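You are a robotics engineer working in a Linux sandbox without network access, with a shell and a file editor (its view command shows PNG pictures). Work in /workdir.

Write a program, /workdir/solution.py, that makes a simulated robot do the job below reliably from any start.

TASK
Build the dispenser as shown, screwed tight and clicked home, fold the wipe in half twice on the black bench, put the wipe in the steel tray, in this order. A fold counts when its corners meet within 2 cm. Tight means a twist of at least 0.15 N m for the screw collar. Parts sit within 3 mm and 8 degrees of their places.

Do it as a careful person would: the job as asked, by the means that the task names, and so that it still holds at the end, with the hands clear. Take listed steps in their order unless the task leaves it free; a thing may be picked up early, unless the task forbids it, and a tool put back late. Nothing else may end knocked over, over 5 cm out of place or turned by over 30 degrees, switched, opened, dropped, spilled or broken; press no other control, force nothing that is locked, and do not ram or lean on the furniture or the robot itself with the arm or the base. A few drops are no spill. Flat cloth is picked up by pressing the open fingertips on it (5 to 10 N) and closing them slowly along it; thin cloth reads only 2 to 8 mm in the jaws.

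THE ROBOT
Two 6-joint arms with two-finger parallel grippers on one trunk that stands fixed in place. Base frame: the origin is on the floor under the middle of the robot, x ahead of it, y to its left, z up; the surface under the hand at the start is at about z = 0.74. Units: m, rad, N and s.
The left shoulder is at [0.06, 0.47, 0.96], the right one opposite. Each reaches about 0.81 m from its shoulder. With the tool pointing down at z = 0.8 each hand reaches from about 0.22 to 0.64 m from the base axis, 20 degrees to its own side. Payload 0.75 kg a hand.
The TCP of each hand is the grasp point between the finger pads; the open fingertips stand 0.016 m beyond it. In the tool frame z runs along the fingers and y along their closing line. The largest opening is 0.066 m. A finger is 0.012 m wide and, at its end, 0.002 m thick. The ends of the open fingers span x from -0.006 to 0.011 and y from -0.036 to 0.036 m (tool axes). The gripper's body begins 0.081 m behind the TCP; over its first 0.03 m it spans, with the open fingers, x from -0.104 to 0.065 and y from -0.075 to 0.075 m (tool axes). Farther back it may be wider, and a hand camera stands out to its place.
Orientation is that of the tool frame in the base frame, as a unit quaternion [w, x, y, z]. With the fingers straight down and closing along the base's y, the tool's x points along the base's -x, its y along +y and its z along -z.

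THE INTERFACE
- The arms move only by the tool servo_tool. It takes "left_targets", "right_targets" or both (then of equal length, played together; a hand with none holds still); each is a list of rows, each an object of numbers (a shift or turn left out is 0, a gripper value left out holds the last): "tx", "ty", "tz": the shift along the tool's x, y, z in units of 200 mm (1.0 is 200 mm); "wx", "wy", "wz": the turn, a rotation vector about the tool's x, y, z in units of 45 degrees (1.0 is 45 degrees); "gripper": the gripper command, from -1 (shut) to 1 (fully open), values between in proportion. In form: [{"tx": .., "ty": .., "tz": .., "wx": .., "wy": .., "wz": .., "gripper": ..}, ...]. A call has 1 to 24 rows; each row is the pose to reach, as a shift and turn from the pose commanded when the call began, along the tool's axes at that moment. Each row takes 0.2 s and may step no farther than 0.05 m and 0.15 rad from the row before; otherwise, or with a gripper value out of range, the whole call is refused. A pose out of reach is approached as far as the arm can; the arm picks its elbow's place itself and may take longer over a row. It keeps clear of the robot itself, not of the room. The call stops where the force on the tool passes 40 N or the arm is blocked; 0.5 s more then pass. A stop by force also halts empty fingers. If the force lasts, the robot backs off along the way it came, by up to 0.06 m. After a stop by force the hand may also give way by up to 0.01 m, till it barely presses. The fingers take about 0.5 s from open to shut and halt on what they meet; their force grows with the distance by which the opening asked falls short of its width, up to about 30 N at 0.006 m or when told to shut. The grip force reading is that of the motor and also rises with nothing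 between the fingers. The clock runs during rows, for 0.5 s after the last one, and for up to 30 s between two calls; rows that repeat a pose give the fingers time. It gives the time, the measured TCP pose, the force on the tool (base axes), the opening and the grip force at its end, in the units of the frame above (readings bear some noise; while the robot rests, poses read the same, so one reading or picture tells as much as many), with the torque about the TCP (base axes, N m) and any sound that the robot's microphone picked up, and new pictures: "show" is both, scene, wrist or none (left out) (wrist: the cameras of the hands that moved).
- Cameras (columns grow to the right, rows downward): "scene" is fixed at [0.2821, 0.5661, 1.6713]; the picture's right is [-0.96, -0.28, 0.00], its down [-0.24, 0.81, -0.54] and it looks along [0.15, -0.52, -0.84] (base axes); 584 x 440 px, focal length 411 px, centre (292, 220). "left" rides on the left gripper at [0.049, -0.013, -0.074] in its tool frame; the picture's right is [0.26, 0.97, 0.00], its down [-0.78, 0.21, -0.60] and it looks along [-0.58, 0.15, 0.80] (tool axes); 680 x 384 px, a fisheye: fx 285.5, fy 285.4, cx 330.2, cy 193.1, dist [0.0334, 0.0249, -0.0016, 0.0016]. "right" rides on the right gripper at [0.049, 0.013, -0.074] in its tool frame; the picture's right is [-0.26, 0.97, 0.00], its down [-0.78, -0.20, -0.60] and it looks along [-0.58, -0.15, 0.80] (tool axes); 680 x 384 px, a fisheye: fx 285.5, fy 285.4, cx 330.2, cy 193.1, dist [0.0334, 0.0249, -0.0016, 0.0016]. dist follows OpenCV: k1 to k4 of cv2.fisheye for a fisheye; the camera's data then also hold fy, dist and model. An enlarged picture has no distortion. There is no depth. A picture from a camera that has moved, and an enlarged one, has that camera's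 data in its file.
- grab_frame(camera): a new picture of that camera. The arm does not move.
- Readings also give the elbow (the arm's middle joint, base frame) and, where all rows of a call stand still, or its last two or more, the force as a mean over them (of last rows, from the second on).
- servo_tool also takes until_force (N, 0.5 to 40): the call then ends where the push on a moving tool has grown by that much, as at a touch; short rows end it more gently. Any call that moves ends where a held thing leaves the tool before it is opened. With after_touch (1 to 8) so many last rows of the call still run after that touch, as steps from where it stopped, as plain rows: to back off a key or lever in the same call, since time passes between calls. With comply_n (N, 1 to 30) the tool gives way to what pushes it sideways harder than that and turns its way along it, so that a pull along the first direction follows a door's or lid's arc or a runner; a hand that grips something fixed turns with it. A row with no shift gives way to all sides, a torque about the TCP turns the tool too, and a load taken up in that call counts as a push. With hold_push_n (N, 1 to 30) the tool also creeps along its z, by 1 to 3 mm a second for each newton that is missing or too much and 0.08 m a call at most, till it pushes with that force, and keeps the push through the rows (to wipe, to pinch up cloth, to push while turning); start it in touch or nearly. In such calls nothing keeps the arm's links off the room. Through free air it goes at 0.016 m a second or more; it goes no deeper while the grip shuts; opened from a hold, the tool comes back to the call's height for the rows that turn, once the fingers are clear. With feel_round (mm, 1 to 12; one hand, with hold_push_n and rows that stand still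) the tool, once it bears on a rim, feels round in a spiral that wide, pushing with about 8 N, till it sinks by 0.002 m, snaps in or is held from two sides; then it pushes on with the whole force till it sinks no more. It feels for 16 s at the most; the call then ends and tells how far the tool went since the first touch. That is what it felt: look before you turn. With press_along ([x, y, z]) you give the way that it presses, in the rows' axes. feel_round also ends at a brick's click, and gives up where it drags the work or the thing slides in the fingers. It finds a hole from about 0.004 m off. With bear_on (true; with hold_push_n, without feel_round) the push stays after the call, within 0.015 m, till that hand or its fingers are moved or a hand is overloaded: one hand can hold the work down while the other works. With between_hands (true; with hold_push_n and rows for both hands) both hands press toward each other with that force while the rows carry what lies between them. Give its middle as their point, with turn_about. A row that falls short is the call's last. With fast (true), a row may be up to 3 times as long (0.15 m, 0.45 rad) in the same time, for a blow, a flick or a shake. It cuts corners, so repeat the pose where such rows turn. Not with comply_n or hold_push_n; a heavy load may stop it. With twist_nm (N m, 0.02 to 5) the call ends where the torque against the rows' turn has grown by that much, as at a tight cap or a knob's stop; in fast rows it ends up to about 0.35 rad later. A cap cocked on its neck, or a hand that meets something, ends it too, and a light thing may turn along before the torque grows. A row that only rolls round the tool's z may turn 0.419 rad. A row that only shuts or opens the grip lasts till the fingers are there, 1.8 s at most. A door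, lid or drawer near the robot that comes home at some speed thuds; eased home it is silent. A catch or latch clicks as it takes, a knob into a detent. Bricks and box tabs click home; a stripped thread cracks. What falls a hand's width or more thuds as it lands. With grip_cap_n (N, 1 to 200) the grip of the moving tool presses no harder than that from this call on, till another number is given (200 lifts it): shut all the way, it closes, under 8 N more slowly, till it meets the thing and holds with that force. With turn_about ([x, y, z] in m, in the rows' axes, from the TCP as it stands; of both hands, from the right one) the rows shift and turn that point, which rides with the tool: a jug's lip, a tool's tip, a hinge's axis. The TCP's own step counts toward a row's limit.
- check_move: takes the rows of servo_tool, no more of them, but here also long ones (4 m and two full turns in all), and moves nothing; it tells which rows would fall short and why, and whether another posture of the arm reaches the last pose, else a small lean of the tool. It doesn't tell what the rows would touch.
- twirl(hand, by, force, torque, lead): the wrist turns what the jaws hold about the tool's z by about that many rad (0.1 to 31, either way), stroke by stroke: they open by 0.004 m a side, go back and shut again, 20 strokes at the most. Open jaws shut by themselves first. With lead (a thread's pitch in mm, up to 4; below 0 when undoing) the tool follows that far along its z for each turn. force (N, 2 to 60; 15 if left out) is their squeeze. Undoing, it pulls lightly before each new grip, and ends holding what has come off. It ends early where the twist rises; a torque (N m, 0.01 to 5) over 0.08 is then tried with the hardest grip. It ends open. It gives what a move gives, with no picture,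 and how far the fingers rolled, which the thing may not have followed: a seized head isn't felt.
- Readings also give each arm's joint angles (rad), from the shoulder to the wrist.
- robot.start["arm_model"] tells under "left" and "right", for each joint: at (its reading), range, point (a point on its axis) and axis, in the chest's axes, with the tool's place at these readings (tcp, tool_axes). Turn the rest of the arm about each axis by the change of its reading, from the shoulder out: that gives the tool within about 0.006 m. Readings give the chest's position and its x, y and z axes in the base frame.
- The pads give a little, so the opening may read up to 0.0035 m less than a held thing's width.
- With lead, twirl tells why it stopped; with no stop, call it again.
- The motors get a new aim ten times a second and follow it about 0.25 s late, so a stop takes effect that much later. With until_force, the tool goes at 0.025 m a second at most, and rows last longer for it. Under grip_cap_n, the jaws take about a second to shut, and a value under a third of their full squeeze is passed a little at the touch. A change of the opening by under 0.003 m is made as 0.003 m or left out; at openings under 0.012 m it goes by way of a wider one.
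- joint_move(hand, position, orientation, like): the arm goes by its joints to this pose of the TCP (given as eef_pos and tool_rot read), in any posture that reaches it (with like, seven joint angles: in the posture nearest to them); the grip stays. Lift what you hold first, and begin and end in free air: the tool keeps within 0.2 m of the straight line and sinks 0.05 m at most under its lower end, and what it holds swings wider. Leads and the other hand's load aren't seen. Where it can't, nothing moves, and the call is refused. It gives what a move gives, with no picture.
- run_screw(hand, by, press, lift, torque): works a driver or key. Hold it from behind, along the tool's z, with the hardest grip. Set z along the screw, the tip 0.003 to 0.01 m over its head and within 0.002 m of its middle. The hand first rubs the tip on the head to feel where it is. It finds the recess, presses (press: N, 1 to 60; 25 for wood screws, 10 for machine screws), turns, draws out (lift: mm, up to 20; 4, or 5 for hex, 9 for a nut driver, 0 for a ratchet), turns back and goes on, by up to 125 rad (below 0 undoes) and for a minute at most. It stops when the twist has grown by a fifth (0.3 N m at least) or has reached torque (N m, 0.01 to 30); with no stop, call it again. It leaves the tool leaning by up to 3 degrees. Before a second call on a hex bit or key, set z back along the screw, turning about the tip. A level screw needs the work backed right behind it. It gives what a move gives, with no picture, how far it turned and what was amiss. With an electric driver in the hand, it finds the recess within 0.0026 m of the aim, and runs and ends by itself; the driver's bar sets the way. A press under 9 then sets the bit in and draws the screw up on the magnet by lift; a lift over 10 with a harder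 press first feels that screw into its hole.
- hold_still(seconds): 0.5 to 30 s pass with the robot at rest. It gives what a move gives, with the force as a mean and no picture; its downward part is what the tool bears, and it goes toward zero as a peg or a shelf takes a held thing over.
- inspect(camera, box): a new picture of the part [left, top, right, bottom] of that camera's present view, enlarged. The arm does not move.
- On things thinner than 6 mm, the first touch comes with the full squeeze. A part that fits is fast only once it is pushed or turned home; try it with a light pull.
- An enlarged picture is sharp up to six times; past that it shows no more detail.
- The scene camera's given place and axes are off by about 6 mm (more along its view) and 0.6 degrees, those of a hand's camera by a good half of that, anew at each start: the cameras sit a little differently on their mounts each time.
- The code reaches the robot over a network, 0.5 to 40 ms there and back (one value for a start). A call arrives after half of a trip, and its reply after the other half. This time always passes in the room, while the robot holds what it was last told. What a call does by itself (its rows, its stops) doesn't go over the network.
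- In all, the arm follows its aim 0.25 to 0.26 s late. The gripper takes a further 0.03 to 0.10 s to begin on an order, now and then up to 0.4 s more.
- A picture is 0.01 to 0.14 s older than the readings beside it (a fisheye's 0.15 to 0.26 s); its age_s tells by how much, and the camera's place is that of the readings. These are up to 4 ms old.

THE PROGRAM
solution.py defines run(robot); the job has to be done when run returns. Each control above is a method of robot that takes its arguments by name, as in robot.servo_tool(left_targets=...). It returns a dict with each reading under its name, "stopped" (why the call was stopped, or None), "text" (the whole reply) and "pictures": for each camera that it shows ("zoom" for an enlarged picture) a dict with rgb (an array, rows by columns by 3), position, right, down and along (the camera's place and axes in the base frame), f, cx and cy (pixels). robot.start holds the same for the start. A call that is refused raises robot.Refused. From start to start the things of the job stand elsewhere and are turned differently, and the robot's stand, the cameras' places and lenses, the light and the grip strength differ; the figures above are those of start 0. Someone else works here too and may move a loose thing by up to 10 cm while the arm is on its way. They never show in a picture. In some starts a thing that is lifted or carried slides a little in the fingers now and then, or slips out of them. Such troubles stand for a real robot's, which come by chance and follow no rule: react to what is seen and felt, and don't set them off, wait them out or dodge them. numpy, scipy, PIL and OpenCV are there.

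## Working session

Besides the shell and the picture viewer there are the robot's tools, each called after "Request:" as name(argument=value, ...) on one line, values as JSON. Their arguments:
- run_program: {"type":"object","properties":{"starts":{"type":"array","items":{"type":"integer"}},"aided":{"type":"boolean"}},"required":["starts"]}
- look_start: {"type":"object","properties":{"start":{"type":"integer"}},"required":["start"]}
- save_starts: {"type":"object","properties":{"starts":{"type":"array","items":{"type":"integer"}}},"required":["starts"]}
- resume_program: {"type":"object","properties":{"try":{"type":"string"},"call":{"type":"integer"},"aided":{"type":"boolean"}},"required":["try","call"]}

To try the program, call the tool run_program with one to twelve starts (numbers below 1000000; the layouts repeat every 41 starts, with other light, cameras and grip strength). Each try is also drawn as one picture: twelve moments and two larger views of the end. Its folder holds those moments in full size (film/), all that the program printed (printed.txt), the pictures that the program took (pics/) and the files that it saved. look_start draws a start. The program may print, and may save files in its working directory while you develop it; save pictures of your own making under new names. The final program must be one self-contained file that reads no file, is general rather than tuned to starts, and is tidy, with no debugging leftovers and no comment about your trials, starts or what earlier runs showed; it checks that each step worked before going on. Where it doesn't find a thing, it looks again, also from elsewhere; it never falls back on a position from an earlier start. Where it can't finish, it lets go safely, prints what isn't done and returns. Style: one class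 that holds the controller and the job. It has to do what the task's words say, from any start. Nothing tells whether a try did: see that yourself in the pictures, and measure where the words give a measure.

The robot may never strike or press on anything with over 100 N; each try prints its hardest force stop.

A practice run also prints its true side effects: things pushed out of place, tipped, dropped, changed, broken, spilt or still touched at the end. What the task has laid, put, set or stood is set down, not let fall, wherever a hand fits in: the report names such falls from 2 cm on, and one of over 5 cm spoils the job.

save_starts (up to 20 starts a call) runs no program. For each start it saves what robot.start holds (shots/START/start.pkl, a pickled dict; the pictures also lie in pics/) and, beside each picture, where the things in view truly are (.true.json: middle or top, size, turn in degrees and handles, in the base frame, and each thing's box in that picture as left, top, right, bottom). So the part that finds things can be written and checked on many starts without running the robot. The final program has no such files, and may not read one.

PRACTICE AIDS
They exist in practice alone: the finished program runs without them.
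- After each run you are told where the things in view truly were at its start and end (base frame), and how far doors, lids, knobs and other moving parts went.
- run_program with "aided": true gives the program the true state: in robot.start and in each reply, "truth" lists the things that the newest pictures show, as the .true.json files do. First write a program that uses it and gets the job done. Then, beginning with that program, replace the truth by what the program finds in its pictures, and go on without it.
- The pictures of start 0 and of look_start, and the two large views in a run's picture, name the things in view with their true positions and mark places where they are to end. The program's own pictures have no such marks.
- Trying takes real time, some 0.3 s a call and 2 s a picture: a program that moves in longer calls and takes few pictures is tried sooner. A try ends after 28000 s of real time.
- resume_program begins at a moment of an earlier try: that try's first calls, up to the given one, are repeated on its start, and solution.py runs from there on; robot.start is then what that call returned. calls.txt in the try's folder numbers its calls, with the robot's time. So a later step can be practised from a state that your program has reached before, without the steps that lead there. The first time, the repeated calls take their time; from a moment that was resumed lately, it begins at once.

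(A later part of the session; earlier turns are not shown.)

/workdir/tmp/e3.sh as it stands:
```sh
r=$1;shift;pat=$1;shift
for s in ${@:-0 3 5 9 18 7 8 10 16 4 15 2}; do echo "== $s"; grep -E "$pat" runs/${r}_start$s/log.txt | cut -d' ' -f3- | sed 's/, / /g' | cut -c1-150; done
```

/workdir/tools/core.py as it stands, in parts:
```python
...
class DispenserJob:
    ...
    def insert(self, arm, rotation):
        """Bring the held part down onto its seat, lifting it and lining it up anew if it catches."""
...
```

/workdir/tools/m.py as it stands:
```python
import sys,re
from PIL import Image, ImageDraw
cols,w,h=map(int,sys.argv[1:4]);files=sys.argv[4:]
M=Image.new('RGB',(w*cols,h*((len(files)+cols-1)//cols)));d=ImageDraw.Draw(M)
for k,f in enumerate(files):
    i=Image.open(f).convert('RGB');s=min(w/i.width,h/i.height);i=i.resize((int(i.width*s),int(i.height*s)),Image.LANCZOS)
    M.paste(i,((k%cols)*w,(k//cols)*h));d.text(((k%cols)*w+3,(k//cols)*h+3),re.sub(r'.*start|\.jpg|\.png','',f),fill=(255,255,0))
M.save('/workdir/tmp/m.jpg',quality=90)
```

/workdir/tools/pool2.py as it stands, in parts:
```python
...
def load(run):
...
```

View /workdir/tmp/m.jpg

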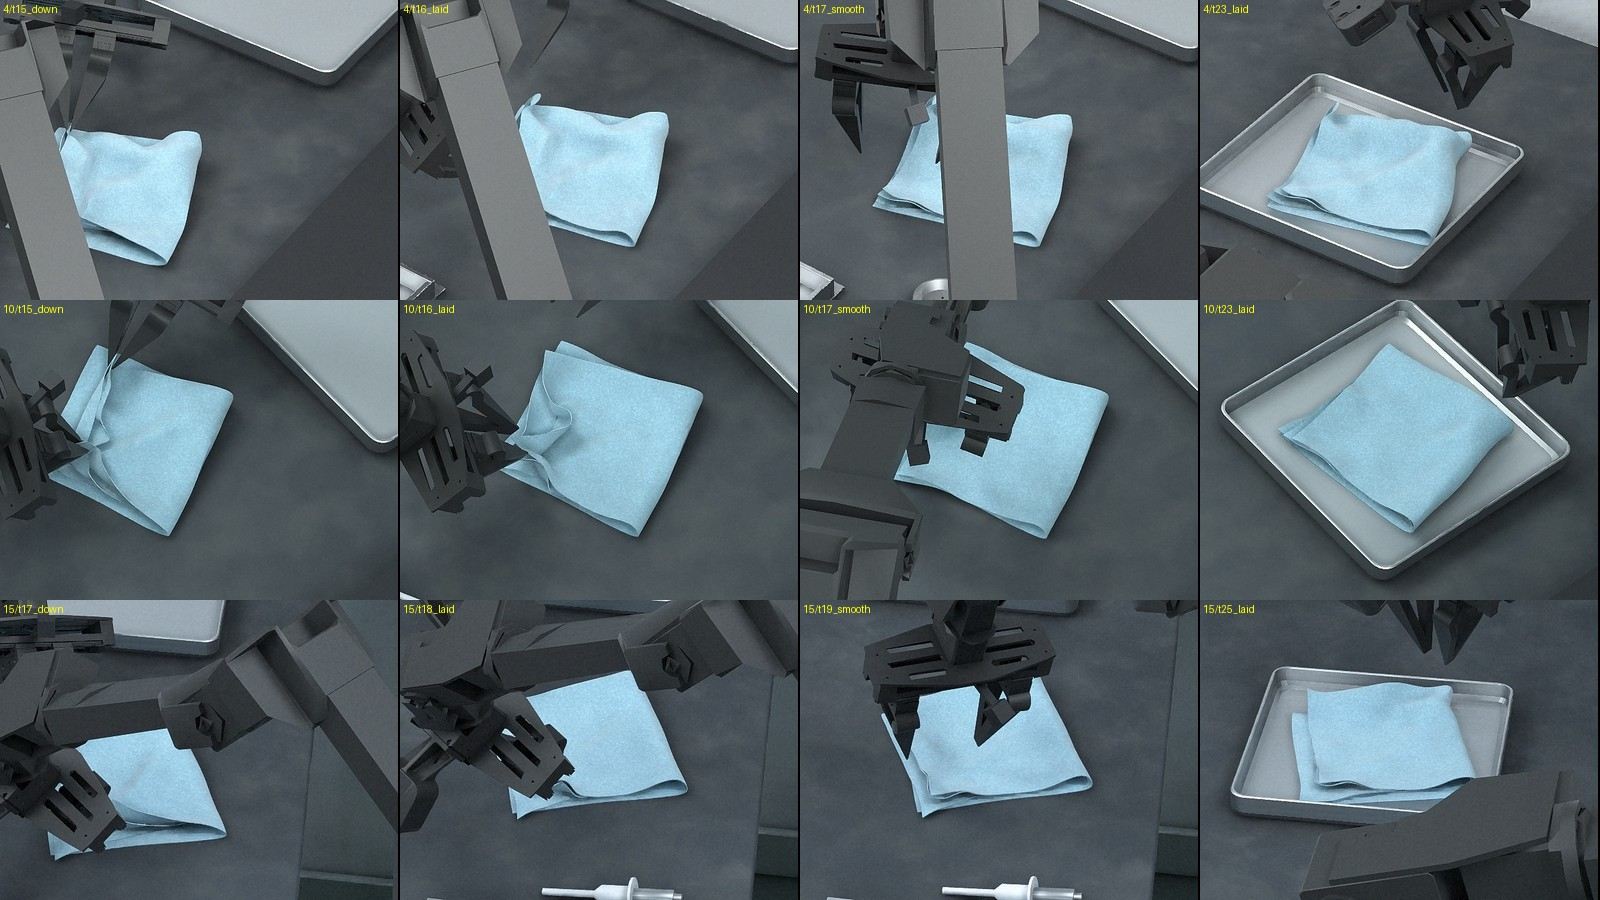

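```bash
cd /workdir; grep -i -E "middle|drape" dev/cloth4.py dev/cloth8.py | cut -c1-200; for f in dev/cloth{5,6,7,9,10,11,12,13,14,15,16,17}.py; do echo "$f: $(grep -E '^def |^#' $f | tr '\n' ' ' | cut -c1-250)"; done
```

```text
dev/cloth4.py:        j.arch=j.arch[:3]+[(0.89,0.062),(0.955,0.036)];j.drape=np.vstack([j.drape[:4],[[0.045,0,0.06],[0.028,0,0.034]]])
dev/cloth8.py:def middle(j,plan):
dev/cloth8.py:    p=j.plan_second_fold(j.wipe,500);j.note('PLAN',p.cost);middle(j,p)
dev/cloth5.py: def run(robot): def main(j,robot): 
dev/cloth6.py: def rel(j,C,P):return (apply(inverse(C),np.array(P))*1000).round().astype(int).tolist() def seen(j,route,miss): def probe(j,name,tag,arms=()): def gaps(j,tag): def variant(k): def main(j,robot): 
dev/cloth7.py: def variant(k): def hang(j): def main(j,robot): 
dev/cloth9.py: def variant(k): def passing(j,route,stop): def plan_laying(j,outline,limit=100): def main(j,robot): 
dev/cloth10.py: def variant(k): def passing(j,route,stop): def plan_laying(j,outline,limit=100): def poise(j,r,line): def iron(j,routes,line,mode,h): def main(j,robot): 
dev/cloth11.py: def drive(j,moves,**o): def go(j,pts,speed=0.02,watch=False): def span(j):return norm(apply(j.tool(j.left),TIP)-apply(j.tool(j.right),TIP)) def low(j,tag,pic=True): def shake(j): def land(j,v,mirror=False): def main(j,robot): 
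dev/cloth12.py: def stack(j,tag): def poise(j,r,line): def iron(j,routes,line,h): def both(j,tag,roll): def main(j,robot): 
dev/cloth13.py: def fmt(P):return ' '.join('('+' '.join(str(int(round(v))) for v in p*1000)+')' for p in P) def truth(j): def layers(j,tag): def probe2(j,name,tag,arms=()): def clear(j,arm): def peer(j,tag): def square_up(j,C,ids,want,tries): def aim(j,routes,reach)
dev/cloth14.py: def fmt(P):return ' '.join('('+' '.join(str(int(round(v))) for v in p*1000)+')' for p in P) def truth(j): def layers(j,tag): def probe2(j,name,tag,arms=()): def peer(j,tag): def centre(j,C,ids): def square1(j,C,ids,k): def square2(j,tries,P): def aim
dev/cloth15.py: def fmt(P):return ' '.join('('+' '.join(str(int(round(v))) for v in p*1000)+')' for p in P) def truth(j): def layers(j,tag): def probe2(j,name,tag,arms=()): def seen_source(j,route,miss): def peer(j,tag): def centre(j,C,ids): def main(j,robot): 
dev/cloth16.py: def fmt(P):return ' '.join('('+' '.join(str(int(round(v))) for v in p*1000)+')' for p in P) def layers(j,tag): def probe2(j,name,tag,arms=()): def peer(j,tag,C=None): def centre(j,C,ids): def main(j,robot): 
dev/cloth17.py: def fmt(P):return ' '.join('('+' '.join(str(int(round(v))) for v in p*1000)+')' for p in P) def layers(j,tag): def probe2(j,name,tag,arms=()): def peer(j,tag,C=None): def centre(j,C,ids): def main(j,robot): def bias(j,r): 
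```

```bash
cd /workdir
bash tmp/e3.sh 038 "PLAN 2|SEEN 2|AT 2|stances (haul|lay)|stances return|smooth|walk" 47 12 | cut -c1-150 | grep -v WIPE; python tools/m.py 4 400 300 $(for s in 47 12; do n=$(grep "SEEN 2" runs/038_start$s/log.txt | tail -1 | sed 's/.*#//'); for k in 0 1 2 3; do ls runs/038_start$s/t$(printf %02d $((n+k)))_*.jpg; done; done; for s in 52; do n=$(grep "SEEN 2" runs/037_start$s/log.txt | tail -1 | sed 's/.*#//'); for k in 0 1 2 3; do ls runs/037_start$s/t$(printf %02d $((n+k)))_*.jpg; done; done)
```

```text
== 47
stances return ((0 bend 1 1 yaw -20 10 46) (-3 bend 14 13 yaw -41 -26 15)) ((1 bend 35 12 yaw -42 61 -16) (-4 bend 23 23 yaw -25 48 -24))
stances lay ((1 bend 17 12 yaw 9 -3 54)) ((0 bend 10 5 yaw -76 20 -5))
PLAN 2 33.9 r6.7 l16.1 ((524 -209 0) (549 -67 0) (400 -41 0) (375 -184 0))
SEEN 2 r (2 0) truth (3 7 4) (2 1 1) bare 324 blunt 2.0 #17
SEEN 2 l (6 -1) truth  bare 555 blunt 3.8 #18
stances haul ((0 bend 1 2 yaw 20 40 54)) ((1 bend 1 11 yaw -207 39 37))
stances return ((0 bend 1 2 yaw 20 40 54) (0 bend 76 7 yaw 4 -69 42)) ((1 bend 7 12 yaw -206 24 35) (1 bend 13 6 yaw -191 34 67))
SEEN 2 r (-29 19) truth (13 32 2) (5 21 1) bare 705 blunt 37.9 #19
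stances lay ((1 bend 29 16 yaw -17 74 78) (4 bend 62 46 yaw -43 60 81) (5 bend 58 66 yaw -60 42 69)) ((5 bend 45 30 yaw -150 -15 89) (9 bend 56 84 yaw
AT 2 down r tip (47 24 14) corners (5 37 7) (30 31 2) (21 24 1) (50 25 21) w 1.5
AT 2 down l tip (46 27 16) corners  w 2.7
smooth right 0.4085 [ 34.  197.1   0. ]
walk 0 [114.5  19.1   0.3] [50.8 20.3  4.6] [-15.2  -7.   14.3]
walk 1 [66.7 21.5  1.2] [55.2 21.8  0.1] [-16.7  -6.4  11.9]
walk 2 [67.2 22.1  0.1] [ 3.3 23.6  4.4] [-15.7  -5.9  11.7]
STACK 2 smooth (20 24 1) (8 8 1) (-16 15 2) (12 -2 5) max 32
stances lay ((0 bend 3 0 yaw 55 -12 -17) (0 bend 3 0 yaw 55 -12 -17) (0 bend 3 0 yaw 55 -12 -17))
== 12
stances return ((0 bend 5 12 yaw -146 -11 11) (-4 bend 11 7 yaw -144 -21 0)) ((0 bend 5 14 yaw 56 -11 11) (-5 bend 3 15 yaw 53 -11 11))
stances lay ((1 bend 20 4 yaw -181 -42 0)) ((0 bend 6 6 yaw 90 0 0))
PLAN 2 21.3 r9.8 l7.5 ((519 -24 0) (414 76 0) (309 -34 0) (415 -134 0))
SEEN 2 r (2 3) truth (1 4 1) (11 13 2) bare 522 blunt 0.2 #18
SEEN 2 l (-3 5) truth  bare 523 blunt 1.5 #19
stances haul ((0 bend 6 2 yaw 75 30 54)) ((0 bend 6 0 yaw 14 43 41))
stances return ((0 bend 6 2 yaw 75 30 54) (-2 bend 63 11 yaw 76 -34 73)) ((0 bend 6 0 yaw 14 43 41) (0 bend 1 4 yaw 23 86 61))
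SEEN 2 r (2 -24) truth (4 -25 1) (12 -14 2) bare 582 blunt 3.5 #20
stances lay ((4 bend 52 25 yaw 22 15 73) (7 bend 42 78 yaw -44 -16 86) (8 bend 47 82 yaw -44 -27 76)) ((1 bend 35 18 yaw 37 92 59) (5 bend 62 65 yaw 7
AT 2 down r tip (45 30 20) corners (-7 -6 1) (55 34 33) (51 27 34) (-2 -5 2) w 1.8
AT 2 down l tip (45 27 18) corners  w 8.8
smooth left 1.7322 [ 0.431 -0.487 -0.   ]
walk 0 [114.   20.    6.2] [51.1 19.9 10.7] [  2.8 -11.    0.5]
walk 1 [63.2 20.4  7.7] [50.2 20.3  6.6] [ 5.4 -8.5  4.1]
walk 2 [64.1 20.7  6. ] [ 1.  20.2 10.8] [  4.3 -10.5   1.5]
STACK 2 smooth (-2 -8 1) (8 6 1) (6 15 27) (26 14 16) max 34
stances lay ((0 bend 2 2 yaw 56 0 0) (0 bend 2 2 yaw 56 0 0) (0 bend 11 4 yaw 56 -15 -3))
```

View /workdir/tmp/m.jpg

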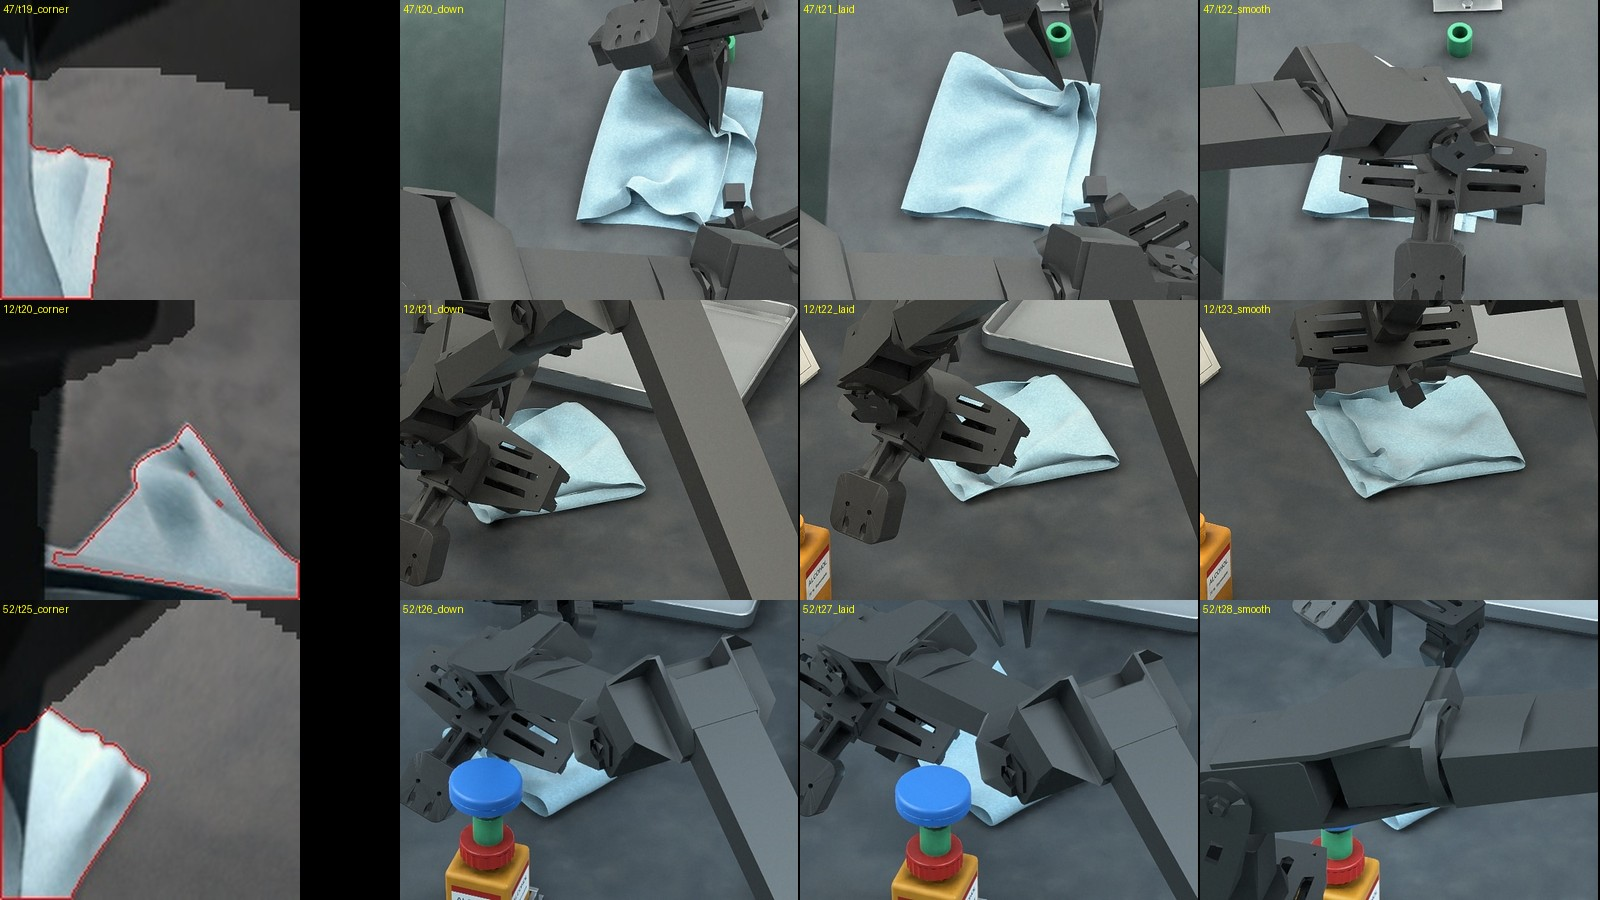

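```bash
cd /workdir && for s in 2 4 5 7 8 9 10 12 14 15 18 47; do echo "== $s"; grep -A12 -E " smooth (left|right)" runs/038_start$s/log.txt | grep -E "smooth [lr]|touch|walk" | cut -d' ' -f3- | cut -c1-120 | sed 's/  */ /g'; done
```

```text
== 2
smooth left 0.7124 [ 277.2 -288.4 -0. ]
touch left [ 1.3 -0.9 1. ] [ 1.4 -0.9 0.8] roll -0.0043 [ 4.9 -8.9 7.3]
walk 0 [111.9 19.3 5.8] [48.7 19.6 10.3] [ 4.8 -11.5 1.2]
walk 1 [64.2 19.5 7.2] [50.8 19.6 6.1] [-1.3 -1.9 5.8]
walk 2 [62.5 20.6 6.2] [-0.3 20.7 11. ] [ 5.2 -10.4 2. ]
== 4
smooth left 0.4658 [ 48.7 -87.3 -0. ]
touch left [ 0.4 -0. 0.8] [ 0.6 -0.2 0.6] roll 0.0047 [ 1.6 -2.7 7.2]
walk 0 [107.9 20.4 4.6] [44.6 20.3 9.3] [-7. 7.5 3.6]
walk 1 [59. 20.7 5.8] [46.1 20.7 4.7] [-7.1 7.1 7.5]
walk 2 [58.3 20.2 4.6] [-4.4 20.7 9.8] [-7.5 6.7 6.6]
== 5
smooth left 0.4918 [ 93.9 -176.6 -0. ]
touch left [ 0.5 -1.5 0.7] [ 0.2 -0.9 -0.3] roll 0.0020 [ 1.9 -1.9 5.3]
walk 0 [106.7 20.5 3.6] [46.2 20.6 8.2] [-4. 2.9 4.9]
walk 1 [60. 20.8 5.3] [47.6 20.8 4.2] [-8.8 7.5 6.5]
walk 2 [59.7 21.1 3.8] [-2.7 21.5 8.9] [-9.2 8. 5.9]
== 7
smooth left 0.6725 [ 0.166 -0.308 -0. ]
touch left [ 0.5 -0.4 2.2] [0.6 0.1 2. ] roll 0.0084 [-1.1 2.8 6.8]
walk 0 [109.4 20.5 7.2] [46.9 20.6 11.8] [-4.1 3.3 2.6]
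walk 1 [59. 20.7 8.6] [46.1 20.7 7.5] [-4.8 2.6 5. ]
walk 2 [59.1 19.8 7. ] [-3.4 20.2 11.9] [-9.1 8.1 5.8]
== 8
smooth right 0.7802 [-121.3 274.4 0. ]
touch right [-0.3 0.5 -0.4] [-0. -2.6 -3.8] roll -0.0038 [3.4 3.7 5.2]
touch right [-0. -2.6 -3.8] [-0.1 -2.8 -4.1] roll -0.0015 [-2.3 0.8 10. ]
walk 0 [106. 17.1 0.8] [43.3 17.5 5.9] [-8.8 -6.7 7.6]
walk 1 [56.4 15.5 1.1] [43.1 15.6 0.1] [-12.6 -7.7 6.2]
walk 2 [55.4 16. 0.1] [-7.3 16.3 5.6] [-10.9 -7.3 8.8]
== 9
smooth left 0.4750 [ 100.8 -111.1 -0. ]
touch left [-0.9 0.8 1.1] [-1.1 1.2 0.9] roll -0.0012 [ 4.3 -6.4 8.5]
walk 0 [113. 20.2 4.6] [49.6 20.2 9.3] [ 4.3 -10. 2.6]
walk 1 [63.4 19.9 6.3] [50.6 19.9 5.1] [-0.9 -2.4 6.1]
walk 2 [61.5 19.6 4.9] [-1. 20.2 9.6] [ 4.3 -8.5 1.8]
== 10
smooth left 0.5895 [ 166.3 -249.7 -0. ]
touch left [ 1.2 -2.5 2.3] [ 1.1 -2.2 2. ] roll 0.0066 [ 3. -4. 7.7]
walk 0 [109.8 19.6 6.9] [46.9 19.4 11.7] [-8.3 8.8 3.7]
walk 1 [60.9 19.6 7.7] [48.5 19.6 6.6] [-6.6 3.7 4. ]
walk 2 [61. 19.8 6.4] [-1.4 20.2 11.3] [-8.3 6.4 6.1]
== 12
smooth left 1.7322 [ 0.431 -0.487 -0. ]
touch left [ 0.1 -0.1 0.8] [-0.8 0.4 -0.1] roll -0.0043 [-1.8 3.2 7.8]
walk 0 [114. 20. 6.2] [51.1 19.9 10.7] [ 2.8 -11. 0.5]
walk 1 [63.2 20.4 7.7] [50.2 20.3 6.6] [ 5.4 -8.5 4.1]
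walk 2 [64.1 20.7 6. ] [ 1. 20.2 10.8] [ 4.3 -10.5 1.5]
== 14
smooth left 1.5218 [ 168.4 -184.8 -0. ]
touch left [-3.4 -0.3 0.1] [-4.4 0.9 -0.5] roll -0.0009 [ 7.8 -10. 6.6]
walk 0 [110.3 18.9 4.4] [47.2 18.8 9. ] [ 8. -13.9 -0.4]
walk 1 [61.5 18.6 5.5] [49.2 18.5 4.5] [ 3.8 -7.8 1.5]
walk 2 [57.8 17.3 4.5] [-5. 17.6 9.8] [-3.5 0.9 2. ]
== 15
smooth left 0.5161 [ 132.1 -212.2 -0. ]
touch left [0.2 0.7 0.6] [0.1 1.1 0.3] roll 0.0062 [ 1.6 -1.2 7.2]
walk 0 [108.7 20.8 5.3] [45.4 20.7 10.1] [-8. 7.9 3.6]
walk 1 [60.9 20.2 6.1] [47.6 20.2 5. ] [-10. 7.5 6.3]
walk 2 [59.3 21.6 5. ] [-3.3 21.9 10.4] [-8.8 8.2 6.5]
== 18
smooth left 0.5849 [ 133.3 -268.7 -0. ]
touch left [ 0.9 -0.1 1.6] [0.2 0.4 1. ] roll 0.0002 [ 0. -0.2 6.9]
walk 0 [109.6 19.9 5.6] [46.4 20.1 10.6] [-7.8 8.4 6.7]
walk 1 [58.7 20.5 7.4] [46.2 20.5 6.3] [-7.6 7.1 6.4]
walk 2 [57.6 18.8 5.9] [-4.9 19.3 11.5] [-8.3 6.5 5.2]
== 47
smooth right 0.4085 [ 34. 197.1 0. ]
touch right [-2.1 -0.4 -2. ] [-2.7 -1.5 -3.8] roll -0.0063 [5.2 4.2 6.7]
touch right [-2.7 -1.5 -3.8] [-2.7 -1.5 -3.9] roll -0.0045 [4.4 4.7 7.5]
walk 0 [114.5 19.1 0.3] [50.8 20.3 4.6] [-15.2 -7. 14.3]
walk 1 [66.7 21.5 1.2] [55.2 21.8 0.1] [-16.7 -6.4 11.9]
walk 2 [67.2 22.1 0.1] [ 3.3 23.6 4.4] [-15.7 -5.9 11.7]
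```

```bash
cd /workdir && for d in runs/038_start* runs/037_start*; do echo -n "${d#runs/} "; grep -E "touch|PLAN| smooth [lr]" $d/log.txt | python3 -c "
import sys,re
for l in sys.stdin:
    w=l.split()
    if w[2]=='touch':print(w[3][0]+re.findall(r'\[([^\]]+)\]',l)[1].split()[2],end=' ')
    else:print('|'+w[2][0],end=' ')
print()"; done | cut -c1-220
```

```text
038_start10 |P l2. r-1.4 r-2.3 |P l3. r-0. r-0.6 |s l2. |P r-1.8 
038_start12 |P l1.2 r1.7 |P l2.3 |P l1.9 |P r1.4 r1.4 l0.4 |s l-0.1 |P r0.6 
038_start14 |P l1. r3.9 |P l2.3 r2.6 |s l-0.5 |P r2.5 r2.5 
038_start15 |P l1.2 r0.6 r0.9 |P l1.4 r0.9 r0.6 |s l0.3 |P r0.2 
038_start18 |P l1.8 r2. |P l4.1 |P l1.4 r2.4 r2.6 |s l1. |P r1.9 r2. 
038_start2 |P l1.4 r-0.9 |P l1.6 r-0.7 r-0.7 |s l0.8 |P r-0.8 r-0.8 
038_start4 |P l1.4 r-1.9 |P l1.8 r-1.2 r-1.3 |s l0.6 |P r-1.6 
038_start47 |P l-0.6 r-0.9 |P r0.9 |P r-0.7 l0.1 |s r-3.8 r-3.9 |P r-0.1 
038_start5 |P l0.1 r-1.1 |P l2.4 |P l-0.2 r-1.1 r-1.1 |s l-0.3 |P r-1.3 
038_start7 |P l2.5 r-0.3 |P l5. |P l2.7 r0.2 r0.5 |s l2. |P r-0.2 
038_start8 |P l-0.2 r-3.4 r-3.3 |P l0.5 |P r-3.2 r-3.1 l-1.8 |P l1. |P l1.4 |P r-2.8 r-2.8 l-2. r-3. r-3.1 |s r-3.8 r-4.1 |P r-3.5 r-3.6 r-3.8 
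038_start9 |P l1.7 r4.4 |P l2.3 r4.5 |s l0.9 |P r4.2 
037_start41 |P l1.6 r-1.6 |P l2.1 r-1.2 |s l1.3 |P r-1.2 
037_start42 
037_start44 |P l0.7 r1. |P l0.2 r1.6 r1.3 r1.6 |s l-0.8 
037_start46 |P l-0. r-1.6 |P l-0.6 r-1.1 r-1.1 r-1.4 |s l-1.2 |P r-1.2 
037_start49 |P l-0.1 r-1.2 |P l-0.5 r-1.3 r-1.3 r-0.7 r-0.5 |s l-1.2 |P r-1. r-1.1 r-1.2 
037_start50 |P l1.8 r1.1 |P l1.8 r0.9 |s l1.7 |P r0.4 r0.4 
037_start52 |P l1.3 r0.6 |P r1.5 l1.6 |s r-0. |P r1.2 
037_start53 |P l0.8 r1.1 l0.7 |P l2.2 |P r-0.2 r-0.2 r-0.4 l0.5 l0.5 l0.7 |s l-0.6 |P r-1.2 r-1.2 
037_start55 |P l2.1 r2.4 r2.5 |P l3.4 l3.2 r2.5 |s l1.7 |P r2.6 r2.5 
037_start57 |P l1.3 l1.3 r1. r0.3 r0.3 |P l1.9 r0.4 |s l1.1 |P r0. r0.2 
037_start58 |P l0.9 r1.4 |P l0.9 r1.3 |s l0.6 |P r1.3 
037_start60 |P l1.9 r-0.9 |P l3. r-0.6 |s l2. |P r-0.5 r-0.7 
```

```bash
cd /workdir && cat > tmp/lay2.py <<'EOF'
import sys;sys.path.insert(0,'tools')
from pool2 import *
for run in sys.argv[1:]:
  for R in load(run):
    r=R[2]
    if 'smooth' not in r['st']:continue
    L=open('runs/%s_start%s/log.txt'%tuple(R['id'].split('/'))).read().split('PLAN 2')[-1].split('\n')
    g=lambda k:[list(map(int,m)) for m in re.findall(r'bend (\d+) (\d+) yaw (-?\d+) (-?\d+) (-?\d+)',[l for l in L if 'stances '+k in l][0])]
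    h,rt,l=g('haul'),g('return'),g('lay');S=r['st']['smooth'][0];La=r['st']['laid'][0];s=1 if r['p'][0]['arm']=='l' else -1
    f=lambda x,y0,s:'%4d %4d %3d'%(s*(x[2]-y0),x[3],x[4])
    print('%-7s'%R['id'],r['p'][0]['arm']+' f'[int(r['p'][0]['flip'])],'C:',' |'.join(f(x,h[0][2],s) for x in (rt[1],*l[:3])),'  M:',' |'.join(f(x,h[1][2],-s) for x in (l[3],l[5])),' I',S[2].astype(int),'O',S[3].astype(int))
EOF
python tmp/lay2.py 036 037 038
```

```text
036/0   l  C:   -3  -35  57 |  35   69  65 |  83   43  79 |  81   36  66   M:   66   17  94 | 117   -9  80  I [-8 -2 13] O [-12  -1  13]
036/1   r  C:    3  -44  68 |  37   82  72 |  70   62  67 |  51   66  47   M:   40   21  50 | 126  -20  58  I [ 7 19 10] O [35 31 10]
036/2   l  C:   -8  -23  49 |  36   67  45 |  35   38  29 |  35   38  29   M:   61   -5  87 | 119  -50  75  I [-24  -8  13] O [-20   1   6]
036/3   l  C:  -22    1  64 |  37   70  78 |  72   60  67 |  73   50  56   M:   61    4  85 | 119  -28  76  I [-20  -2  17] O [-11   4  12]
036/11  r  C:   -6  -38  65 |  37   79  71 |  51   64  72 |  54   49  73   M:   52   26  76 | 121  -18  59  I [-14  27   4] O [-11  25   6]
036/13  l  C:    1  -25  71 |  55   48 111 |  95   33  85 | 120   13  80   M:   57    8  75 | 107  -25  72  I [-17 -14   3] O [-16 -16   8]
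036/14  lf C:    8   94  36 |  37   61  46 | 137  -18 116 | 122  -17  95   M:   51    4  64 | 120  -38  66  I [101 121   1] O [ 4 21 14]
036/16  l  C:   -8  -28  46 |  22   85  45 |  64   65  37 |  50   65  37   M:   51   39  99 |  95   -3  81  I [-27 -17  14] O [-27  -9  12]
036/19  l  C:   -4  -28  57 |  52   52  93 |  89   46  79 |  96   27  70   M:   51   29  92 | 113  -13  75  I [-23  -1   8] O [-28   9   8]
036/47  r  C:    8  -71  38 |  36   81  68 |  50   66  70 |  53   51  71   M:   49    7  91 | 135  -38  87  I [-22  36   4] O [119 137  26]
037/41  l  C:  -32   33  52 |  37   88  82 |  70   66  61 |  70   55  51   M:   56    8  75 | 122  -23  63  I [ 2  9 14] O [10 -7  9]
037/44  l  C:   -5  -32  53 |  36   78  71 |  64   69  60 |  64   59  48   M:   46   27  61 | 122  -15  65  I [ 18 -33  11] O [ 30 -41   1]
037/46  l  C:   -5  -32  53 |  36   82  68 |  64   72  57 |  64   61  46   M:   64    4  85 | 107  -28  76  I [ 12 -19   4] O [ 14 -17   5]
037/49  l  C:   -6  -25  48 |  39   75  79 |  67   68  66 |  74   48  59   M:   62   32 101 | 118   -8  80  I [-8 -2 10] O [-8 -9  9]
037/50  l  C:   -4  -24  63 |  36   81  69 |  64   71  57 |  64   61  46   M:   60    5  85 | 120  -29  55  I [-6 -7 11] O [-2 -7 10]
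037/52  r  C:   -5  -46  41 |  35   89  71 |  49   88  38 |  49   62  52   M:   52   -2  67 | 124  -42  46  I [-16   3  14] O [ 1 11 14]
037/53  r  C:   -7  -41  44 |  52    9  74 | 106  -23  84 | 120  -33  74   M:   38   76  73 |  64   65  41  I [-14 -31  13] O [103  97  18]
037/55  lf C:    5   85  41 |  36   54  52 | 120   -9 117 | 134  -30  96   M:   51  -11  53 | 134  -54  52  I [-19 -11  14] O [-23  -5  11]
037/57  l  C:    2  -36  50 |  45   67  81 |  82   58  69 |  81   48  58   M:   52   17  73 | 105  -15  65  I [-11 -16  14] O [ 8  1 18]
037/58  l  C:   -8  -23  49 |  39   61  67 | 109   24  92 | 110   28  71   M:   51   30  91 | 102    5  75  I [  4 -14   4] O [  7 -10  12]
037/60  l  C:   -5  -36  51 |  35   79  71 |  64   69  59 |  72   48  58   M:   60    7  85 | 121  -27  56  I [-15 -11   6] O [-12  -6  13]
038/2   l  C:   -4  -23  63 |  36   84  65 |  64   73  54 |  55   52  54   M:   63    2  85 | 122  -20  64  I [16  0 14] O [22 -6  4]
038/4   l  C:   -8  -27  47 |  22   89  36 |  51   89  36 |  65   69  30   M:   55   29 102 | 115  -10  80  I [ 4  0 14] O [ 8  2 19]
038/5   l  C:   -8  -32  35 |  23   95  51 |  66   75  45 |  74   48  59   M:   52   25  81 | 112   -2  67  I [-1 -3  9] O [  4 -10   6]
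038/7   l  C:   -4  -17  61 |  23   96  51 |  66   75  45 |  74   49  59   M:   51   37  88 | 112   -2  67  I [ 9 -5  5] O [ 10 -12   7]
038/8   r  C:   -1  -35  66 |  50   44  85 | 106   25  93 | 101   17  73   M:   22   84  78 |  74   44  63  I [30  2 16] O [30 11 20]
038/9   l  C:   -5  -34  51 |  36   82  68 |  64   72  57 |  64   62  45   M:   60    4  85 | 133  -18  65  I [-16 -28  10] O [-14 -33   8]
038/10  l  C:   -4  -35  57 |  35   83  71 |  63   75  58 |  69   54  54   M:   60    8  96 | 119  -29  71  I [  6 -15   2] O [  9 -11   5]
038/12  r  C:   -1  -34  73 |  53   15  73 | 119  -16  86 | 119  -27  76   M:   23   92  59 |  65   61  46  I [ 6 15 27] O [26 14 16]
038/14  lf C:    9   83  46 |  38   51  55 | 124  -16 116 | 138  -46  83   M:   60   -7  75 | 120  -39  66  I [13 15  2] O [-1 13  3]
038/15  l  C:   -2  -39  55 |  37   78  40 |  51   91  32 |  51   57  35   M:   58   24 103 | 105  -14  80  I [11  0 12] O [13  2 13]
038/18  l  C:   -2  -38  55 |  37   80  61 |  67   67  67 |  74   47  61   M:   51   27  80 | 101   -6  81  I [ 6 -8 13] O [  5 -17  11]
038/47  r  C:   16  -69  42 |  37   74  78 |  63   60  81 |  80   42  69   M:   57  -15  89 | 107  -40  54  I [-16  15   2] O [12 -2  5]
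```

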